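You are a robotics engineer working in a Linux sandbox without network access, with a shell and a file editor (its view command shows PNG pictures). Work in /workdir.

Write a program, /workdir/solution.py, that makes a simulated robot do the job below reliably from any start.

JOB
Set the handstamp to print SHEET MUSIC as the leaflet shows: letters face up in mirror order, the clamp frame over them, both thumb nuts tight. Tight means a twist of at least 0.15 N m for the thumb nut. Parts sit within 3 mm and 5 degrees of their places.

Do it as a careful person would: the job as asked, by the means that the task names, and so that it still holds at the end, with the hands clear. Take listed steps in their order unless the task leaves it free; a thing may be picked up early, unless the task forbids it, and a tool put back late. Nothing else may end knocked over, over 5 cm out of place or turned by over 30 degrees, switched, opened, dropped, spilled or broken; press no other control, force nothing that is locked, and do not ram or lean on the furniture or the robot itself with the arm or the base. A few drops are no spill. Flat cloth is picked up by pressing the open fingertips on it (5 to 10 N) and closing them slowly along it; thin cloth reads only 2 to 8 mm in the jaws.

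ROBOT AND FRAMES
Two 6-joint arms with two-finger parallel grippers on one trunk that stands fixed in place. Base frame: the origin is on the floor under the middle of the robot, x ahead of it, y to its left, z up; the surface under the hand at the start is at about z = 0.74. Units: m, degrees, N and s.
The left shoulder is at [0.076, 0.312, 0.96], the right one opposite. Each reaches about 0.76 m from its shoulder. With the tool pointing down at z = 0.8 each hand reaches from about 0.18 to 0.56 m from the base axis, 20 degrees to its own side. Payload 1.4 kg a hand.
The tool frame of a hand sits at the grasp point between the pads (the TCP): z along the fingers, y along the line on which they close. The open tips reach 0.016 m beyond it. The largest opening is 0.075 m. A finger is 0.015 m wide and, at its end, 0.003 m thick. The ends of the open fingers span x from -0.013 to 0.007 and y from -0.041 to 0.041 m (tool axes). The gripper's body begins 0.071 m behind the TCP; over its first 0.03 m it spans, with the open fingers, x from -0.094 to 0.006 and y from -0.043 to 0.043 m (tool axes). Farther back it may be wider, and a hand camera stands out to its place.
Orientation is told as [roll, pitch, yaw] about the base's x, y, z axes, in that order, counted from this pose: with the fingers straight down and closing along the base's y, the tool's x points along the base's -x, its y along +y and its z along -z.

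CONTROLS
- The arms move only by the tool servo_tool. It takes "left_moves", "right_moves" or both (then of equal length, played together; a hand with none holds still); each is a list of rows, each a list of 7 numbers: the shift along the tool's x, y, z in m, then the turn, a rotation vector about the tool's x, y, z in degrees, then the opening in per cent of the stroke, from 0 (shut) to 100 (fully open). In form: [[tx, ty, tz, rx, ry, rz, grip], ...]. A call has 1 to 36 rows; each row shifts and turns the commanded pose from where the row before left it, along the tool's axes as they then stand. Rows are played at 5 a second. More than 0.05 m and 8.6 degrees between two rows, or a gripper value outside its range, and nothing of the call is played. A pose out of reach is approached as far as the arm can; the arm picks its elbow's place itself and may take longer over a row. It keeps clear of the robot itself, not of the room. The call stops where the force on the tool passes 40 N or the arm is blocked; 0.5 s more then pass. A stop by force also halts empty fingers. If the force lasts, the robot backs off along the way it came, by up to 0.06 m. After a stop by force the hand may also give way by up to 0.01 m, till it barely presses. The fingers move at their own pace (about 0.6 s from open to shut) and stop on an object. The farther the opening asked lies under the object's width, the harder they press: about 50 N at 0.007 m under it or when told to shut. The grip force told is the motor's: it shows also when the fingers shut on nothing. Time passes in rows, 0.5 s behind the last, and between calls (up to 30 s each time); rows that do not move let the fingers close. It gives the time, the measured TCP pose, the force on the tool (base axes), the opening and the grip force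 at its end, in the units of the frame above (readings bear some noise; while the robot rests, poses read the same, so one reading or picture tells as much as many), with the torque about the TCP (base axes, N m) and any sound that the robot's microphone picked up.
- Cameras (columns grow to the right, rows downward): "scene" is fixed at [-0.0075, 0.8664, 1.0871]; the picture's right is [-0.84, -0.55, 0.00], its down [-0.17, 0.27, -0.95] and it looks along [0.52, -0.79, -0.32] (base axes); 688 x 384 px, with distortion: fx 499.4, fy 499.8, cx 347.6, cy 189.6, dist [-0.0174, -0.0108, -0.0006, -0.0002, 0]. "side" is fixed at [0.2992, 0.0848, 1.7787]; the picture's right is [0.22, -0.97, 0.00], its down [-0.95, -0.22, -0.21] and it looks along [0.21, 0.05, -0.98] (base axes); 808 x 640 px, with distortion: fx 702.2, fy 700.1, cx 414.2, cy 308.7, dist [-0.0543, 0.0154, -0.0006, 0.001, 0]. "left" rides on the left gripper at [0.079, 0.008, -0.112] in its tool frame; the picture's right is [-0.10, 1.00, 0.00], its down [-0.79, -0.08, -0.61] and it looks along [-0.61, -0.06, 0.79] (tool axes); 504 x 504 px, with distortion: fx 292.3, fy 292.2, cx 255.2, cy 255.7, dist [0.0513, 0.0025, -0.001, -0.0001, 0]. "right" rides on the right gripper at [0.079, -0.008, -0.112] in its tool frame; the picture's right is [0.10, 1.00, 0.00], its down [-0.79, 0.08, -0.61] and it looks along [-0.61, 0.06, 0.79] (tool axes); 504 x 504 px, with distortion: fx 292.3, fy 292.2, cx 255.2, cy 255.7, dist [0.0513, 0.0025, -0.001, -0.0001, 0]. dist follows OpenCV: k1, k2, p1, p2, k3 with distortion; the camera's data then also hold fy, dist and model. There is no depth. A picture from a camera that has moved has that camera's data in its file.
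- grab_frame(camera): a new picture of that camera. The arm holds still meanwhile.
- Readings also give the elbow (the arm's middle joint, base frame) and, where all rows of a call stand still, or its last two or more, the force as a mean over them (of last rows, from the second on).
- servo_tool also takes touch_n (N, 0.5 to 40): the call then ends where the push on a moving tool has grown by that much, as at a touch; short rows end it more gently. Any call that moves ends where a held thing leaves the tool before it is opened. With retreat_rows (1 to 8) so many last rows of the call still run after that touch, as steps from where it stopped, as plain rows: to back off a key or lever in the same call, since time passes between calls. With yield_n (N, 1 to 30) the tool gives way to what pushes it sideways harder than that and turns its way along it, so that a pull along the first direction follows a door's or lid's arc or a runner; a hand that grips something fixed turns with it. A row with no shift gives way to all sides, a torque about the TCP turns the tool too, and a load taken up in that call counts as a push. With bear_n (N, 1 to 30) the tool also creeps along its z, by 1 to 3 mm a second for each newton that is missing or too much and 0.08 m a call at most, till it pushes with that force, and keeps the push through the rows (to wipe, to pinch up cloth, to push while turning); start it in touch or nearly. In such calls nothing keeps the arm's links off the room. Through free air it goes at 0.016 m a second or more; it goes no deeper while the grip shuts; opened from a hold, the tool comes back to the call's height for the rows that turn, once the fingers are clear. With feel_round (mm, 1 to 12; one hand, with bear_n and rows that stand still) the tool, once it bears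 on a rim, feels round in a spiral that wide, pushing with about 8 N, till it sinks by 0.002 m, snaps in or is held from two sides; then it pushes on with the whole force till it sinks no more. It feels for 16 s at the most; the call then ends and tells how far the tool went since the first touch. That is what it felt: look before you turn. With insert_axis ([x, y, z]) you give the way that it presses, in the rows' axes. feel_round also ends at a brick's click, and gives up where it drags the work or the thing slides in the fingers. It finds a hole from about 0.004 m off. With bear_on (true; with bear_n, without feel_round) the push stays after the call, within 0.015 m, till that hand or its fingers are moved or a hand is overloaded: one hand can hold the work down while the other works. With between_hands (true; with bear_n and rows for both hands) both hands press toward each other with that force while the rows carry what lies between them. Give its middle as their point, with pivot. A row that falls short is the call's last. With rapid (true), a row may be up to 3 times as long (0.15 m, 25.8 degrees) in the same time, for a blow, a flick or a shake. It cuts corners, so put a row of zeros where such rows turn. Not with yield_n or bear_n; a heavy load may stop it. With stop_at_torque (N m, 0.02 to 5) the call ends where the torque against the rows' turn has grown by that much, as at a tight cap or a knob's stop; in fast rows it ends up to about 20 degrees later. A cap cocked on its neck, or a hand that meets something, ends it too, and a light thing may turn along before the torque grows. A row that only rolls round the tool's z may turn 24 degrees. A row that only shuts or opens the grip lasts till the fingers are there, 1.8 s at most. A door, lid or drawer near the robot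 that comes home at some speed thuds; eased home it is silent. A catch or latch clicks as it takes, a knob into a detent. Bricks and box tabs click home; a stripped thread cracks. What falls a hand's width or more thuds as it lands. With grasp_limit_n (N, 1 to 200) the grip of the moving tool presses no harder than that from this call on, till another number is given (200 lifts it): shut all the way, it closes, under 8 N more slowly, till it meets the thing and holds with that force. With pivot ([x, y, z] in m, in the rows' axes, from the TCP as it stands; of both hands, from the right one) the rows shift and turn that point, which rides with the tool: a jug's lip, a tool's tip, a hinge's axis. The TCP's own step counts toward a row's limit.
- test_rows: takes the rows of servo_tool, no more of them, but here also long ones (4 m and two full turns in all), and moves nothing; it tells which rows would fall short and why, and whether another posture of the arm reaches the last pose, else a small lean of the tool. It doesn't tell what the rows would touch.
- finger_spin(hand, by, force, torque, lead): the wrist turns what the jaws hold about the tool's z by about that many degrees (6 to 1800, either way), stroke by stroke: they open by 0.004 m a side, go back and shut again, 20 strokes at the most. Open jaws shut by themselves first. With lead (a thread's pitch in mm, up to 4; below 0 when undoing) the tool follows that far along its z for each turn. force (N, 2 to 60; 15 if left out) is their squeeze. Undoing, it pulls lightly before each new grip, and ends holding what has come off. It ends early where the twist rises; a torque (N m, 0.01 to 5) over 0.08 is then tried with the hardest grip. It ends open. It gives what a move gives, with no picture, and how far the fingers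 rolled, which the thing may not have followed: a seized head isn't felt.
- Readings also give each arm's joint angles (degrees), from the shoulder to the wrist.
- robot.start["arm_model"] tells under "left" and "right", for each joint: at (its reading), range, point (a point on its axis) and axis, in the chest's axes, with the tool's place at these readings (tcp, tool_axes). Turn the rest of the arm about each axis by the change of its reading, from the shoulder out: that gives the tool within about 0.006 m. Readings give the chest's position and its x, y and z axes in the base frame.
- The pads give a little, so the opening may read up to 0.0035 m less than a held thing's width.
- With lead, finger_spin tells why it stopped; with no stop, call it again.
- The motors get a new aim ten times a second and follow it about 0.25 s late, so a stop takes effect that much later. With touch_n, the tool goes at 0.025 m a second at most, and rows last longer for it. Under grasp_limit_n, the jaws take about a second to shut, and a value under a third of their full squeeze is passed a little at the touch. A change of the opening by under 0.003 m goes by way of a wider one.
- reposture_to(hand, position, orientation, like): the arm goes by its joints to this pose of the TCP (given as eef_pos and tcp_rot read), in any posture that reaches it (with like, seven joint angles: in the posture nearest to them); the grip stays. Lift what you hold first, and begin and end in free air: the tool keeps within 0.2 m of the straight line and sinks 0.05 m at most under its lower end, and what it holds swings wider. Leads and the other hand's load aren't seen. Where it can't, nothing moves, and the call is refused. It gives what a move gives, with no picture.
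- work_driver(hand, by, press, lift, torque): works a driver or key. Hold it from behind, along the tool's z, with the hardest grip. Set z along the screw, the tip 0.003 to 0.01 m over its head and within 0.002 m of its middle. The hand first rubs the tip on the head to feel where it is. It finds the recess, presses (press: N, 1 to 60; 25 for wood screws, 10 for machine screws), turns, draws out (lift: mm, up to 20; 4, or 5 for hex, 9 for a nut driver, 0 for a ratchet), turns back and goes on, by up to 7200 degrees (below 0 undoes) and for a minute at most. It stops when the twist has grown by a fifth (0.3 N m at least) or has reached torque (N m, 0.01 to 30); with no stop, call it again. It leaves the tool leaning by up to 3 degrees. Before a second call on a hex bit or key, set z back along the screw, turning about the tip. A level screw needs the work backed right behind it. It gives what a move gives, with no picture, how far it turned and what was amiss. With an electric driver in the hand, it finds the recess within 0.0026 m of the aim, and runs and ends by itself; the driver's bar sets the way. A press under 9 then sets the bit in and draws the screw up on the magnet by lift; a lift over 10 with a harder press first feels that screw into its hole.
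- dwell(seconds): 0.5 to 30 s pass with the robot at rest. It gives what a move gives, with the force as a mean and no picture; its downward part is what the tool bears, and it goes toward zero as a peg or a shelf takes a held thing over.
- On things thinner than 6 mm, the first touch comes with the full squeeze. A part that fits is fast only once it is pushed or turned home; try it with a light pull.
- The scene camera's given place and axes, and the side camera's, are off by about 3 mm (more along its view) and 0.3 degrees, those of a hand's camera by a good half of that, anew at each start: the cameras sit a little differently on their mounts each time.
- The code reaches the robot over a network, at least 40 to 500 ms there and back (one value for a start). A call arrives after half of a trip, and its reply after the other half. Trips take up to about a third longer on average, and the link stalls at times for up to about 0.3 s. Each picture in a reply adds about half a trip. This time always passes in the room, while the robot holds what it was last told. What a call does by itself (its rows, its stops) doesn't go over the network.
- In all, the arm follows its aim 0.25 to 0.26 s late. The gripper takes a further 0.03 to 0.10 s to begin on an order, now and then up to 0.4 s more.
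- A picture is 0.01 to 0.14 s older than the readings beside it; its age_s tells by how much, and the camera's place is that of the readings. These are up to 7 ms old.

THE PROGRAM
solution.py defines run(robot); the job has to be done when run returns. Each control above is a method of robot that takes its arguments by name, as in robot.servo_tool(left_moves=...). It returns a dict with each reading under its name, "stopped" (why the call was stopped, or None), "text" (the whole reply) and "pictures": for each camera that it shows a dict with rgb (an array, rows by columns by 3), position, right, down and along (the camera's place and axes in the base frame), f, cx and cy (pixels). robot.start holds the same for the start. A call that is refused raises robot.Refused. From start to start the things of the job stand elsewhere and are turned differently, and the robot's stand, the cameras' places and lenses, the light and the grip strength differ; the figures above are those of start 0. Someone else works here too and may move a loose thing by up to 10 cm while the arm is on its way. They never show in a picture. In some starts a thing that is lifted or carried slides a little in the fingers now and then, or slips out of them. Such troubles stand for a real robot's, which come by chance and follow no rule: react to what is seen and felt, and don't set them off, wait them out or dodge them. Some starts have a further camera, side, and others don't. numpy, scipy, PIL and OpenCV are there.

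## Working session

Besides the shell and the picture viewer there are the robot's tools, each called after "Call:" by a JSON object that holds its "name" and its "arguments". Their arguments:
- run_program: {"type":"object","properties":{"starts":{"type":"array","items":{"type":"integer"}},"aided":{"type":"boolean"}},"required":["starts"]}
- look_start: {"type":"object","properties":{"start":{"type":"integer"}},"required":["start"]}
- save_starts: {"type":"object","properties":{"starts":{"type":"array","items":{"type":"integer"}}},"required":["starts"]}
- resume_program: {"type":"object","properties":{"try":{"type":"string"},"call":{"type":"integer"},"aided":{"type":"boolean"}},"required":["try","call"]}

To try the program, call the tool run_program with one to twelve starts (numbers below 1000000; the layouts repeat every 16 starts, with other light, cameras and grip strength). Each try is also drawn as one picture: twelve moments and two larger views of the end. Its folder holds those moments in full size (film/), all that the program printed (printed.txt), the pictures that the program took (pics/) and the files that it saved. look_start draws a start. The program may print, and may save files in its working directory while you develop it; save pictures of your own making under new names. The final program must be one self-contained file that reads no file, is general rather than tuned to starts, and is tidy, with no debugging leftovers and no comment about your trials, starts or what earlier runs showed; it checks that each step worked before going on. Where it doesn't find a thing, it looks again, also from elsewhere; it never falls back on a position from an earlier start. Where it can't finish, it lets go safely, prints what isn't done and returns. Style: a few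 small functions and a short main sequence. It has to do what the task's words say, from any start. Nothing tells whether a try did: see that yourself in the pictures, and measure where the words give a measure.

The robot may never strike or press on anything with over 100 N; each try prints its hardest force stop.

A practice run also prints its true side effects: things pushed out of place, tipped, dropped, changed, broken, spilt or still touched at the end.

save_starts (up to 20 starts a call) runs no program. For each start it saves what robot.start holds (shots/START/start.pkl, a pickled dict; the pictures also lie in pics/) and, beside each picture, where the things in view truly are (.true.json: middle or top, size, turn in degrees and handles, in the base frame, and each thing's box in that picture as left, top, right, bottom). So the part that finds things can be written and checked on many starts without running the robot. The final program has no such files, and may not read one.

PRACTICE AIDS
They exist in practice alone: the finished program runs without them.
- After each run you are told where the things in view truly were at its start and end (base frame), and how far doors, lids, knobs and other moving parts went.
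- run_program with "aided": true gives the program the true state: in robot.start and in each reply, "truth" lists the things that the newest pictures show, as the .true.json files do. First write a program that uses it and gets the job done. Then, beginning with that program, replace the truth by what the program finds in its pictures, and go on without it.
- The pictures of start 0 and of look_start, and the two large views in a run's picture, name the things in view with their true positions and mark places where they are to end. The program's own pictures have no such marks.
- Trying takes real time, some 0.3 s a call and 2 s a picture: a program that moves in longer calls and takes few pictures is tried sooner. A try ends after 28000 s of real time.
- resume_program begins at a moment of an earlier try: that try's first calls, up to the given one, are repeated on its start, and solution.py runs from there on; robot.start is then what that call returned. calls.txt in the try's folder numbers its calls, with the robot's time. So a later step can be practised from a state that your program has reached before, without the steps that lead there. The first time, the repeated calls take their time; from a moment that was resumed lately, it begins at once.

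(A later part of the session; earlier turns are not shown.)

```bash
cd /workdir; ls w w/src; wc -l w/src/*
```

```text
w:
Cs.pkl
Cs0.pkl
Cs2.pkl
D.pkl
V0.pkl
Vs.pkl
__pycache__
a.png
b.png
build.py
crop.py
dev.py
ed.py
edge0.py
ex.py
exp_seat.py
kin.py
lib.py
m.py
mont.py
scene0.png
scene1.png
side0.png
side1.png
side2.png
side3.png
src
summ.py
summ2.py
t1.py
t10.py
t11.py
t12.py
t13.py
t14.py
t15.py
t16.py
t17.py
t18.py
t19.py
t2.py
t20.py
t21.py
t22.py
t23.py
t24.py
t25.py
t26.py
t27.py
t28.py
t29.py
t3.py
t30.py
t31.py
t32.py
t33.py
t34.py
t35.py
t36.py
t37.py
t38.py
t39.py
t4.py
t40.py
t41.py
t42.py
t43.py
t44.py
t45.py
t46.py
t47.py
t48.py
t5.py
t6.py
t7.py
t8.py
t9.py
vis0.py

w/src:
00_head.py
10_geometry.py
20_shapes.py
30_arm.py
40_vision.py
50_bench.py
60_plan.py
70_handling.py
80_job.py
   22 w/src/00_head.py
   66 w/src/10_geometry.py
  108 w/src/20_shapes.py
  152 w/src/30_arm.py
  218 w/src/40_vision.py
  327 w/src/50_bench.py
  199 w/src/60_plan.py
  261 w/src/70_handling.py
   78 w/src/80_job.py
 1431 total
```

```bash
cd /workdir/w; cat src/00_head.py src/10_geometry.py src/20_shapes.py src/30_arm.py
```

```text
"""Sets the handstamp: letter blocks into the mount, the clamp frame over them, the thumb nuts tight.

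Lengths are in mm and angles in degrees; poses are 4 x 4 matrices. Unless said otherwise they are
told in the bench frame: its origin lies on the board under the middle of the mount, x runs across
the rows and away from the robot, y along the rows to the left and z up.
"""
from dataclasses import dataclass

import cv2
import numpy as np
from scipy.optimize import least_squares
from scipy.spatial.transform import Rotation

ROWS = {20: "SHEET", -20: "MUSIC"}      # x of a row of pockets: its word, which runs to the left
X, Y, Z = np.eye(3)
RANDOM = np.random.default_rng(0)


class Trouble(Exception):
    """A step that did not work."""


# ---------------------------------------------------------------------------------------- geometry

def pose(turn=(0, 0, 0), shift=(0, 0, 0)):
    """Poses from rotation vectors and shifts."""
    turn, shift = np.broadcast_arrays(np.asarray(turn, float), np.asarray(shift, float))
    result = np.zeros(turn.shape[:-1] + (4, 4))
    matrices = Rotation.from_rotvec(np.radians(turn.reshape(-1, 3))).as_matrix()
    result[..., :3, :3] = matrices.reshape(turn.shape + (3,))
    result[..., :3, 3] = shift
    result[..., 3, 3] = 1
    return result


def turned(axis, angles):
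    return pose(np.multiply.outer(angles, axis))


def shifted(shift):
    return pose(shift=shift)


def twist(poses):
    """Rotation vectors and shifts of poses, six numbers each."""
    turn = Rotation.from_matrix(poses[..., :3, :3].reshape(-1, 3, 3)).as_rotvec(degrees=True)
    return np.concatenate([turn.reshape(poses.shape[:-2] + (3,)), poses[..., :3, 3]], -1)


def nudged(start, change):
    """A pose turned about its own origin and shifted, both along the outer axes."""
    result = pose(change[..., :3]) @ start
    result[..., :3, 3] = start[..., :3, 3] + change[..., 3:]
    return result


def carry(poses, points):
    """Points, given in the frame of each pose, in the outer frame."""
    return points @ np.swapaxes(poses[..., :3, :3], -1, -2) + poses[..., None, :3, 3]


def combos(*pose_lists):
    """All products of one pose from each list."""
    result = np.eye(4)[None]
    for poses in pose_lists:
        result = (result[:, None] @ np.reshape(poses, (1, -1, 4, 4))).reshape(-1, 4, 4)
    return result


def length(vectors):
    return np.linalg.norm(vectors, axis=-1)


def unit(vectors):
    return vectors / (length(vectors)[..., None] + 1e-9)


def angle_between(a, b):
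    return np.degrees(np.arccos(np.clip((unit(a) * unit(b)).sum(-1), -1, 1)))


def grid(*axes):
    return np.stack(np.meshgrid(*axes, indexing="ij"), -1).reshape(-1, len(axes))


inv = np.linalg.inv


# ------------------------------------------------------------------------------------------ shapes

WOOD, TYPE, BRASS, BROWN, GREEN, METAL = range(6)


class Box:
    """An upright box: its colour, its size in x and y, its bottom and top, and its middle."""

    def __init__(self, colour, size, bottom, top, at=(0, 0)):
        self.colour = colour
        self.middle = np.array([*at, (bottom + top) / 2])
        self.half = np.array([*size, top - bottom]) / 2

    def excess(self, points):
        return np.abs(points - self.middle) - self.half

    def distance(self, points):
        excess = self.excess(points)
        return length(np.maximum(excess, 0)) + np.minimum(excess.max(-1), 0)

    def ticks(self, axis, step):
        count = int(np.ceil(2 * self.half[axis] / step))
        return (np.arange(count) + 0.5) * 2 / count - 1

    def edges(self, step):
        """Rows of a point on an edge and the normals of the two faces that meet there."""
        axes = np.eye(3)
        return [(self.middle + self.half * (t * axes[k] + a + b), a, b)
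                for k in range(3) for t in self.ticks(k, step)
                for a in (axes[k - 1], -axes[k - 1]) for b in (axes[k - 2], -axes[k - 2])]

    def patches(self, step):
        """Rows of a point on a face and the normal there, as long as the patch is large."""
        rows, axes = [], np.eye(3)
        for k in range(3):
            spots = grid(self.ticks(k - 1, step), self.ticks(k - 2, step))
            area = 4 * self.half[k - 1] * self.half[k - 2] / len(spots)
            rows += [(self.middle + self.half * (n + u * axes[k - 1] + v * axes[k - 2]), n * area)
                     for u, v in spots for n in (axes[k], -axes[k])]
        return rows


class Rod(Box):
    """An upright cylinder."""

    def __init__(self, colour, diameter, bottom, top, at=(0, 0)):
        super().__init__(colour, (diameter, diameter), bottom, top, at)

    def excess(self, points):
        offset = points - self.middle
        return np.stack([length(offset[..., :2]), np.abs(offset[..., 2])], -1) - self.half[1:]

    def spokes(self, step):
        count = max(10, int(2 * np.pi * self.half[0] / step))
        return turned(Z, np.arange(count) * 360 / count)[:, :3, 0]

    def edges(self, step):
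        return [(self.middle + self.half * (a + b), a, b) for a in self.spokes(step) for b in (Z, -Z)]

    def patches(self, step):
        spokes, heights, rings = self.spokes(step), self.ticks(2, step), (self.ticks(0, 2 * step) + 1) / 2
        arc = 2 * np.pi * self.half[0] / len(spokes)
        side = [(self.middle + self.half * (a + t * Z), a * arc * 2 * self.half[2] / len(heights))
                for a in spokes for t in heights]
        return side + [(self.middle + self.half * (r * a + b), b * arc * r * self.half[0] / len(rings))
                       for a in spokes for r in rings for b in (Z, -Z)]


class Shape:
    """Solids less holes, with points along the edges and coloured patches on the surface."""

    def __init__(self, solids, holes=(), step=3):
        self.solids, self.holes = solids, holes
        points, a, b = np.moveaxis([row for s in (*solids, *holes) for row in s.edges(step / 2)], 1, 0)
        filled = sum(self.distance(points + 0.1 * (i * a + j * b)) < 0 for i in (1, -1) for j in (1, -1))
        self.edge, self.along = points[filled == 1], np.cross(a, b)[filled == 1]
        rows = [(*row, np.full(3, s.colour)) for s in solids for row in s.patches(step)]
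        points, normals, colours = np.moveaxis(rows, 1, 0)
        outer = np.min([s.distance(points + 0.1 * unit(normals)) for s in solids], 0) > 0
        self.patch, self.normal, self.colour = points[outer], normals[outer], colours[outer, 0].astype(int)
        self.radius = length(self.edge).max()

    def distance(self, points):
        distance = np.min([s.distance(points) for s in self.solids], 0)
        return np.max([distance] + [-h.distance(points) for h in self.holes], 0)

    def hides(self, points, eye):
        """Whether the shape stands between each point and the eye."""
        steps = np.array([0.6, 1.5, 3, 5, 8, 12, 17, 23, 30, 38, 48])[:, None, None]
        return (self.distance(points + steps * unit(eye - points)) < -0.02).any(0)


TABLE_Z, POCKET_Z, MOUNT_Z, FRAME_Z, NUT_Z, STUD_Z = -7, 14, 24, 27, 40, 42
PITCH, STUDS = 21.5, ((0, 92), (0, -92))
POCKETS = [(letter, (x, (k - 2) * PITCH)) for x, word in ROWS.items() for k, letter in enumerate(word)]

BOARD = Shape([Box(GREEN, (240, 720), TABLE_Z, 0, (30, 0))], step=24)
SLAB = Shape([Box(BROWN, (84, 220), 0, MOUNT_Z)] + [Rod(BRASS, 6, MOUNT_Z, STUD_Z, at) for at in STUDS], step=7)
MOUNT = Shape(SLAB.solids, [Box(BROWN, (24.8, 18.8), POCKET_Z, MOUNT_Z, at) for _, at in POCKETS], step=6)
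REST = Shape([Box(WOOD, (72, 100), 0, 14, (102, 0))], step=8)
FRAME, CLAMP = (Shape([Box(METAL, size, z - 3, z + 3) for size in ((76, 124), (28, 212))],
                      [Box(METAL, (19.3, 106), z - 3, z + 3, (x, 0)) for x in ROWS]
                      + [Rod(METAL, 7.5, z - 3, z + 3, at) for at in STUDS], step=5)
                for z in (0, FRAME_Z))  # the frame about its own middle, and as it lies on the mount
BLOCK = Shape([Box(WOOD, (24, 18), -18, -8), Box(WOOD, (18, 18), -8, 15), Box(TYPE, (16.4, 16.4), 15, 16.7)])
NUT = Shape([Rod(BRASS, 25.5, -4, 4), Rod(BRASS, 23.5, -5, 5), Rod(BRASS, 13.5, -10, -5)], [Rod(BRASS, 6, -10, 5)])


# --------------------------------------------------------------------------------------------- arm

UPPER_ARM, FOREARM, WRIST_LINK, SHOULDER_AHEAD, ELBOW_BEND = 264, 252, 73.9, 20.2, 13.77
WRIST_TO_TCP = np.array([44, 0, 166.35])
JOINT_RANGE = np.array([(-120, 120), (-88, 118), (ELBOW_BEND, 175), (-88, 88), (2, 178), (-118, 118)])
STIFFNESS = np.radians([80, 80, 80, 10, 10, 10]) * 1000     # of the joints, in N mm a degree
DEAD_BAND = np.array([0.16, 0.35, 0.25, 0.22, 0.18, 0.17])  # how far friction keeps each joint behind its aim
CAMERA_PLACE = {"left": pose((-28.45, -31.36, 91.76), (78.9, 7.9, -111.9)),
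                "right": pose((-30.57, -27.72, 81.08), (79.0, -7.7, -111.6))}
# How far the truth may lie from the readings: joint zeros, the camera's mount, the shoulder's place.
FAULT_SIZE = np.array([0.1, 1, 1, 3, 3, 3] + [0.15] * 3 + [0.3] * 3 + [0.7, 0.7, 3, 25, 25, 10])


class Arm:
    """One arm: its kinematics, its faults as learnt from sightings of the mount, and its moves."""

    def __init__(self, robot, name):
        self.robot, self.name, self.side = robot, name, 1 if name == "left" else -1
        self.shoulder = shifted(1000 * np.array(robot.start["chest position"]) + (60, 300 * self.side, 0))
        self.stand = self.shoulder.copy()
        self.faults, self.sightings, self.camera_shifts = np.zeros(18), [], []
        self.reading, self.grip, self.load, self.in_hand = robot.start, 75, None, None
        self.told = self.joints
        self.aim = None         # while it pushes on something: the joint angles that it strives for

    def forward(self, joints):
        """Tool poses in the shoulder's frame."""
        swing, lift, elbow, pitch, side, roll = np.moveaxis(joints, -1, 0)
        return (turned(Z, -self.side * swing) @ shifted(SHOULDER_AHEAD * X)
                @ turned(Y, lift) @ shifted(UPPER_ARM * Z)
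                @ turned(Y, elbow - ELBOW_BEND) @ shifted(FOREARM * Z)
                @ turned(Y, pitch + ELBOW_BEND) @ shifted(WRIST_LINK * Z)
                @ turned(X, self.side * (90 - side)) @ turned(Z, -self.side * roll) @ shifted(WRIST_TO_TCP))

    def inverse(self, tools):
        """Joint angles for tool poses in the shoulder's frame, and the reach left over."""
        x, y, z = np.moveaxis(tools[..., :3, 3] - tools[..., :3, :3] @ WRIST_TO_TCP, -1, 0)
        swing = np.arctan2(y, x)
        ahead = np.cos(swing)[..., None] * tools[..., 0, :3] + np.sin(swing)[..., None] * tools[..., 1, :3]
        aside = np.cos(swing)[..., None] * tools[..., 1, :3] - np.sin(swing)[..., None] * tools[..., 0, :3]
        slope = np.arctan2(ahead[..., 2], tools[..., 2, 2]) % (2 * np.pi)
        out = np.hypot(x, y) - SHOULDER_AHEAD - WRIST_LINK * np.sin(slope)
        up = z - WRIST_LINK * np.cos(slope)
        span = np.hypot(out, up)
        bend = np.arccos(np.clip((span ** 2 - UPPER_ARM ** 2 - FOREARM ** 2) / (2 * UPPER_ARM * FOREARM), -1, 1))
        lift = np.arctan2(out, up) - np.arctan2(FOREARM * np.sin(bend), UPPER_ARM + FOREARM * np.cos(bend))
        joints = np.stack([-self.side * swing, lift, bend, slope - lift - bend,
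                           self.side * np.arcsin(np.clip(aside[..., 2], -1, 1)),
                           -self.side * np.arctan2(aside[..., 0], aside[..., 1])], -1)
        return np.degrees(joints) + (0, 0, ELBOW_BEND, -ELBOW_BEND, 90, 0), UPPER_ARM + FOREARM - span

    def read(self, key):
        return np.array(self.reading[f"{self.name}_{key}"])

    @property
    def joints(self):
        tool = shifted(1000 * self.read("eef_pos"))
        tool[:3, :3] = Rotation.from_euler("xyz", self.read("tcp_rot"), degrees=True).as_matrix() * (-1, 1, -1)
        return self.inverse(inv(self.shoulder) @ tool)[0]

    @property
    def opening(self):
        return 1000 * float(self.read("opening"))

    @property
    def tool(self):
        return self.tool_at(self.joints)

    def tool_at(self, joints, faults=None):
        faults = self.faults if faults is None else faults
        return nudged(self.stand, faults[12:]) @ self.forward(joints + faults[:6])

    def camera(self, faults=None):
        """The camera's pose in the tool frame."""
        measured = np.median(self.camera_shifts or [np.zeros(6)], 0) + (self.faults if faults is None else faults)[6:12]
        return CAMERA_PLACE[self.name] @ pose(measured[:3], measured[3:])

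    def solve(self, tools):
        """Joint readings that truly bring the tool to these poses, and the room left to the joints' ends."""
        joints, spare = self.inverse(inv(nudged(self.stand, self.faults[12:])) @ tools)
        joints = joints - self.faults[:6]
        room = np.minimum(joints - JOINT_RANGE[:, 0], JOINT_RANGE[:, 1] - joints).min(-1)
        return joints, np.minimum(room, 2 * spare)

    def learn(self, joints, bench_in_camera, information):
        """Adds a sighting of the bench and fits the faults to all sightings."""
        play = np.diag([0.1, 0.1, 0.1, 0.7, 0.7, 0.7]) ** 2
        weight = np.linalg.cholesky(inv(inv(information + 1e-6 * np.eye(6)) + play)).T
        self.sightings.append((joints, bench_in_camera, weight))
        joints, benches, weights = map(np.array, zip(*self.sightings))

        def misfit(faults):
            errors = twist(self.tool_at(joints, faults) @ self.camera(faults) @ benches)
            errors = (weights @ errors[..., None])[..., 0]
            softened = errors / (1 + (length(errors)[:, None] / 6) ** 2) ** 0.25
            return np.concatenate([softened.ravel(), faults / FAULT_SIZE])

        self.faults = least_squares(misfit, self.faults, x_scale=FAULT_SIZE, max_nfev=12).x

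    def play(self, rows, **options):
        """Plays rows of (turn, shift) with the present grip; tells why they were stopped, if so."""
        rows = [[*map(float, row[3:] / 1000), *map(float, row[:3]), float(self.grip) / 0.75] for row in rows]
        for first in range(0, len(rows), 36):
            self.reading = self.robot.servo_tool(**{f"{self.name}_moves": rows[first:first + 36]}, **options)
            if self.reading["stopped"]:
                return self.reading["stopped"]
        return None

    def follow(self, waypoints, pace=35, **options):
        """Goes through joint readings, straight in the joints' space, by pace mm a row at most."""
        last = self.joints if self.aim is None else self.aim
        lag = np.clip(self.told - last, -DEAD_BAND, DEAD_BAND)
        path = [last + lag]
        for goal in waypoints:
            lag, last = np.clip(lag + 3 * (goal - last), -DEAD_BAND, DEAD_BAND), goal
            fine = self.forward(np.linspace(path[-1], goal + lag, 12))
            step = twist(inv(fine[:-1]) @ fine[1:])
            count = 11 * max(length(step[:, :3]).max() / 7.5, length(step[:, 3:]).max() / pace)
            path += list(np.linspace(path[-1], goal + lag, int(count) + 2)[1:])
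        tools, self.told, self.aim = self.forward(np.array(path)), path[-1], None
        return self.play(twist(inv(tools[:-1]) @ tools[1:]), **options)

    def push(self, stages, point, pace=5, **options):
        """Goes through stages of (tool pose, force), bending the soft joints so that a point pushes with that force."""
        aims = []
        for tool, force in stages:
            joints = self.solve(tool)[0]
            levers = (carry(self.tool_at(joints + 0.01 * np.eye(6)), [point]) - carry(self.tool_at(joints), [point]))[:, 0]
            aims.append(joints + np.degrees(levers / 0.01) @ force / STIFFNESS)
        stopped = self.follow(aims, pace, **options)
        self.aim = None if stopped else aims[-1]
        return stopped

    def move(self, goal, pace=20, **options):
        """Moves the tool straight to a pose."""
        start = self.tool
        change = np.concatenate([twist(goal @ inv(start))[:3], goal[:3, 3] - start[:3, 3]])
        shares = np.linspace(0, 1, int(length(change) / pace) + 2)[1:, None]
        return self.follow(self.solve(nudged(start, shares * change))[0], 45, **options)

    def settle(self, goal, within=1.0, tries=4):
        """Corrects the tool's pose until it reads as the goal."""
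        for _ in range(tries):
            error = twist(inv(goal) @ self.tool)
            if length(error[3:]) < within and length(error[:3]) < within or self.move(goal):
                break

    def open_to(self, width, **options):
        self.grip = float(np.clip(width, 0, 75))
        self.play(np.zeros((1, 6)), **options)
```

```bash
cd /workdir/w; cat src/40_vision.py
```

```text
# ------------------------------------------------------------------------------------------ vision

# Outline of a finger in the tool frame: x, z, and the finger's thickness there.
FINGER = np.array([(7, -50, 25), (7, -13, 7), (7, 16, 2.5), (-6, 16, 2.5), (-30, -10, 6),
                   (-50, -28, 8), (-75, -43, 8), (-97, -50, 25)])
# For each colour, the range of its hue (0 red, 90 yellow) and of its saturation.
TINTS = np.array([(52, 70, 0.2, 0.8), (-18, 25, 0.16, 9), (65, 100, 0.5, 9), (20, 58, 0.07, 9),
                  (140, 195, 0.09, 0.4), (-999, 999, -9, 0.13)], np.float32)


class View:
    """A picture from a hand's camera, with the camera's pose and a map for each colour."""

    def __init__(self, arm, picture):
        self.arm, self.joints, self.lens = arm, arm.joints, {k: picture[k] for k in ("f", "fy", "cx", "cy", "dist")}
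        self.pose, self.mount = arm.tool @ arm.camera(), np.eye(4)
        rgb = picture["rgb"].astype(np.float32)
        grey = rgb[390:470, 170:340].mean((0, 1))           # the gripper's body
        self.rgb = cv2.GaussianBlur(rgb * grey[1] / grey, (0, 0), 0.6)
        red, blue = (np.log((self.rgb[..., k] + 2) / (self.rgb[..., 1] + 2)) for k in (0, 2))
        hue, saturation = (np.degrees(np.arctan2(-blue, red)) + 90) % 360 - 90, np.hypot(red, blue)
        self.colours = np.clip([np.minimum(np.minimum(hue - a, b - hue) / 4, np.minimum(saturation - c, d - saturation) / 0.05)
                                for a, b, c, d in TINTS], -1, 1)
        self.colours[TYPE] = np.maximum(self.colours[TYPE], np.minimum(self.colours[METAL], 0.1))
        self.clear = self.beside_hand(arm)
        self.colours *= self.clear

    def beside_hand(self, arm):
        mask = np.ones(self.rgb.shape[:2], np.uint8)
        mask[338:] = 0
        for side in (1, -1):
            for piece in (FINGER[1:5], FINGER[[0, 1, 4, 5, 6, 7]]):
                points = [(x, side * (arm.opening / 2 + k * thick), z) for x, z, thick in piece for k in (0, 1)]
                pixels = self.pixels(carry(inv(arm.camera()), np.array(points)))
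                cv2.fillConvexPoly(mask, cv2.convexHull(pixels.round().astype(np.int32)), 0)
        return cv2.erode(mask, np.ones((5, 5)), borderValue=0)

    def pixels(self, points):
        """Where points, given in the camera's frame, show."""
        flat = np.clip(points[..., :2] / np.maximum(points[..., 2:], 1), -2, 2)
        square = (flat ** 2).sum(-1, keepdims=True)
        k1, k2, p1, p2, _ = self.lens["dist"]
        bent = flat * (1 + square * (k1 + square * k2) + 2 * flat @ [[p2], [p1]]) + square * (p2, p1)
        return bent * (self.lens["f"], self.lens["fy"]) + (self.lens["cx"], self.lens["cy"])

    def project(self, points, place=np.eye(4)):
        return self.pixels(carry(inv(self.pose) @ place, points))

    def point_at(self, pixel, height):
        """The point at this height that shows at a pixel."""
        matrix = np.array([[self.lens["f"], 0, self.lens["cx"]], [0, self.lens["fy"], self.lens["cy"]], Z])
        flat = cv2.undistortPoints(np.array([[pixel]], float), matrix, np.array(self.lens["dist"]))[0, 0]
        ray = self.pose[:3, :3] @ (*flat, 1)
        return self.pose[:3, 3] + ray * (height - self.pose[2, 3]) / min(ray[2], -0.05)

    def sees(self, pixels):
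        index = np.clip(pixels.round().astype(int), 0, len(self.clear) - 1)
        return self.clear[index[..., 1], index[..., 0]] > 0

    def shows(self, points, around):
        """Whether points are in the picture and hidden neither by the hand nor by any (shape, pose)."""
        shown = self.sees(self.project(points))
        for shape, place in around:
            local, eye = carry(inv(place), points), (inv(place) @ self.pose)[:3, 3]
            near = shown & (length(local) < shape.radius + 50)
            shown[near] = ~shape.hides(local[near], eye)
        return shown

    def outline(self, shape, place, margin=0):
        """The mask of a shape, widened by a margin in mm."""
        mask = np.zeros_like(self.clear)
        corners = grid((-1, 1), (-1, 1), (-1, 1))
        for solid in shape.solids:
            rim = np.array([row[0] for row in solid.edges(9)]) if isinstance(solid, Rod) else solid.middle + solid.half * corners
            points = carry(inv(self.pose) @ place, rim + margin * np.sign(rim - solid.middle))
            cv2.fillConvexPoly(mask, cv2.convexHull(self.pixels(points).round().astype(np.int32)), 1)
        return mask > 0

    def match(self, shape, places, colours):
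        """For each pose, the area in pixels that shows the shape's colours, less the area that does not."""
        in_camera = inv(self.pose) @ places
        points = carry(in_camera, shape.patch)
        facing = -(shape.normal @ np.swapaxes(in_camera[..., :3, :3], -1, -2) * points).sum(-1)
        index = np.clip(self.pixels(points).round().astype(int), 0, len(self.clear) - 1)
        areas = np.maximum(facing, 0) / np.maximum(points[..., 2], 30) ** 3
        return (areas * colours[shape.colour, index[..., 1], index[..., 0]]).sum(-1) * self.lens["f"] ** 2

    def find_edges(self, pixels, normals, reach):
        """The way along each normal to the nearest clear edge, and that edge's strength from 0 to 1."""
        steps = np.arange(-reach - 1, reach + 1.01, 0.5)
        profile = 0
        for aside in (-1, 0, 1):
            at = pixels[:, None] + steps[:, None] * normals[:, None] + aside * normals[:, None, ::-1] * (1, -1)
            profile = profile + cv2.remap(self.rgb, at.astype(np.float32), None, cv2.INTER_LINEAR) / 3
        slope = length(profile[:, 2:] - profile[:, :-2])
        before, peak, after = slope[:, :-2], slope[:, 1:-1], slope[:, 2:]
        merit = ((peak >= before) & (peak > after)) * np.minimum(peak, 25) * np.exp(-(steps[2:-2] / reach) ** 2)
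        best = np.arange(len(pixels)), merit.argmax(1)
        between = (before - after)[best] / np.minimum((before - 2 * peak + after)[best], -1e-6) / 4
        return steps[2:-2][best[1]] + np.clip(between, -0.5, 0.5), np.clip((peak[best] - 3) / 10, 0, 1) * (merit[best] > 0)


@dataclass
class Fit:
    pose: np.ndarray
    change: np.ndarray      # from the starting pose, in units of the spread
    support: float          # share of the edges that were found
    information: np.ndarray


def seek(view, shape, start, spread, colours=None, rounds=7):
    """The change of a pose, within about the spread (a 6 x 6 matrix), that fits the colours best."""
    colours = view.colours if colours is None else colours
    mean, scatter = np.zeros(6), np.eye(6)
    for _ in range(rounds):
        tries = np.vstack([mean, RANDOM.multivariate_normal(mean, scatter, 120)])
        scores = view.match(shape, nudged(start, tries @ spread.T), colours)
        order = np.argsort(0.003 * abs(scores.max()) * (tries ** 2).sum(1) - scores)
        mean, scatter = tries[order[:15]].mean(0), 0.8 * np.cov(tries[order[:15]].T) + 0.2 * scatter
    return mean, scores[0]


def fit_edges(view, edge, along, start, spread, change, reaches):
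    """Draws points on edges to the edges in the picture, seeking less far each time."""
    place = nudged(start, spread @ change)
    for reach in reaches:
        pixels = view.project(edge, place)
        normals = unit(view.project(edge + 0.1 * along, place) - pixels)[:, ::-1] * (1, -1)
        offsets, strength = view.find_edges(pixels, normals, reach)
        slopes = ((view.project(edge, nudged(place, 0.01 * np.eye(6))) - pixels) * normals).sum(-1).T / 0.01
        step = np.zeros(6)
        for _ in range(5):
            errors = offsets - slopes @ spread @ step
            weights = strength / (1 + (4 * errors / reach) ** 2)
            information = slopes.T * weights @ slopes
            step = np.linalg.solve(spread.T @ information @ spread + np.eye(6),
                                   spread.T @ slopes.T @ (weights * offsets) - change)
        change = change + step
        place = nudged(start, spread @ change)
    return Fit(place, change, np.mean(strength * np.exp(-(errors / 0.7) ** 2)), information)


def refine(view, shapes, start, spread, change=np.zeros(6), around=(), reaches=(4, 3, 2, 1.5)):
    """Fits the visible edges of shapes that share a pose; around lists (shape, pose) of what may hide them."""
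    edge, along = (np.vstack([getattr(s, key) for s in shapes]) for key in ("edge", "along"))
    place = nudged(start, spread @ change)
    shown = view.shows(carry(place, edge), [(s, place) for s in shapes] + list(around))
    if shown.sum() < 12:
        return Fit(place, change, 0, np.zeros((6, 6)))
    return fit_edges(view, edge[shown], along[shown], start, spread, change, reaches)


def find_fingertips(view):
    """Where the camera sits on the hand, as a change of its drawn place; from the open fingers' outline."""
    corners = np.array([(7, 51.9, -30), (7, 44.5, -12.4), (7, 39.7, 14.5), (6.3, 37.3, 14.5), (-5.4, 37.5, 16), (-30, 38.5, -10)])
    pieces = [(a + (b - a) * t, unit(b - a)) for a, b, count in zip(corners, corners[1:], (10, 14, 3, 5, 14))
              for t in np.arange(1, count + 1) / (count + 1)]
    edge, along = np.moveaxis(np.vstack([pieces, np.multiply(pieces, (1, -1, 1))]), 1, 0)
    drawn = CAMERA_PLACE[view.arm.name]
    fit = fit_edges(view, edge, along, view.pose @ inv(drawn), spread_of([0.4] * 3 + [5] * 3), np.zeros(6), (10, 8, 5, 3, 2, 1.5))
    return twist(inv(drawn) @ inv(fit.pose) @ view.pose)


def arc(middle, radii, start, end):
    angles = np.radians(np.linspace(start, end, 12))
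    return list(np.add(middle, np.stack([np.cos(angles), np.sin(angles)], 1) * radii))


# The strokes of the mirrored letters on a block's top, whose x runs to the letter's head.
GLYPHS = {"T": [[(6, -4.5), (6, 4.5)], [(6, 0), (-5.5, 0)]],
          "I": [[(6, -2), (6, 2)], [(6, 0), (-6, 0)], [(-6, -2), (-6, 2)]],
          "H": [[(5.7, 4.5), (-5.7, 4.5)], [(5.7, -4.5), (-5.7, -4.5)], [(0, 4.5), (0, -4.5)]],
          "E": [[(6, 4), (6, -4.2), (-6, -4.2), (-6, 4)], [(0, -4.2), (0, 2.2)]],
          "M": [[(-5.7, 5), (5.7, 5), (-1.5, 0), (5.7, -5), (-5.7, -5)]],
          "U": [[(5.5, 4.5)] + arc((-1.5, 0), (4.5, 4.5), 90, 270) + [(5.5, -4.5)]],
          "C": [arc((0, 0), (6, 5.2), 140, 400)],
          "S": [arc((3, 0), (3, 4.3), 60, -170) + arc((-3, 0), (3, 4.3), 10, 240)]}
SYMMETRIC = "HIS"


def redness(rgb):
    return np.clip((rgb[..., 0] - 1.5 * rgb[..., 1] + 0.5 * rgb[..., 2]) / (rgb[..., 0] + 20), 0, 0.4)


def read_letter(view, place):
    """The letter on a block, the block's pose turned to the letter's head, and how sure the reading is."""
    ticks = np.arange(-40, 41) / 4
    rgb = cv2.remap(view.rgb, view.project(grid(ticks, ticks, (18,)), place).reshape(81, 81, 2).astype(np.float32),
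                    None, cv2.INTER_LINEAR)
    red, scores = redness(rgb), []
    for letter, strokes in GLYPHS.items():
        glyph = np.zeros((65, 65), np.uint8)
        cv2.polylines(glyph, [np.round(np.fliplr(s) * 4 + 32).astype(np.int32) for s in strokes], False, 255, 8)
        glyph = cv2.GaussianBlur(glyph.astype(np.float32), (0, 0), 2)
        scores += [(cv2.matchTemplate(red, np.rot90(glyph, k).copy(), cv2.TM_CCOEFF_NORMED).max(), letter, 90 * k)
                   for k in range(2 if letter in SYMMETRIC else 4)]
    (best, letter, turn), (second, _, _) = sorted(scores, reverse=True)[:2]
    return letter, place @ turned(Z, turn), min(best - 0.6, 2 * (best - second))


def find_type(view, around):
    """The mount's pose that lays the strokes of the set letters on the red in the picture."""
    points = np.array([(*point + at, POCKET_Z + 36) for letter, at in POCKETS for stroke in GLYPHS[letter]
                       for a, b in zip(stroke, stroke[1:]) for point in np.linspace(a, b, int(length(np.subtract(a, b))) + 1)])
    points, ticks = points[view.shows(points, around)], np.arange(-24, 25) / 4
    if len(points) < 40:
        return np.eye(4)
    shifts = grid(ticks, ticks, (0,))
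    red = cv2.GaussianBlur(redness(view.rgb), (0, 0), 1.2)
    scores = cv2.remap(red, view.project(points + shifts[:, None]).astype(np.float32), None, cv2.INTER_LINEAR).mean(1)
    return shifted(shifts[scores.argmax()])


def spread_of(sizes, axes=np.eye(3)):
    """How far a pose may be off: three turns and three shifts along the given axes."""
    return np.kron(np.eye(2), axes) * sizes
```

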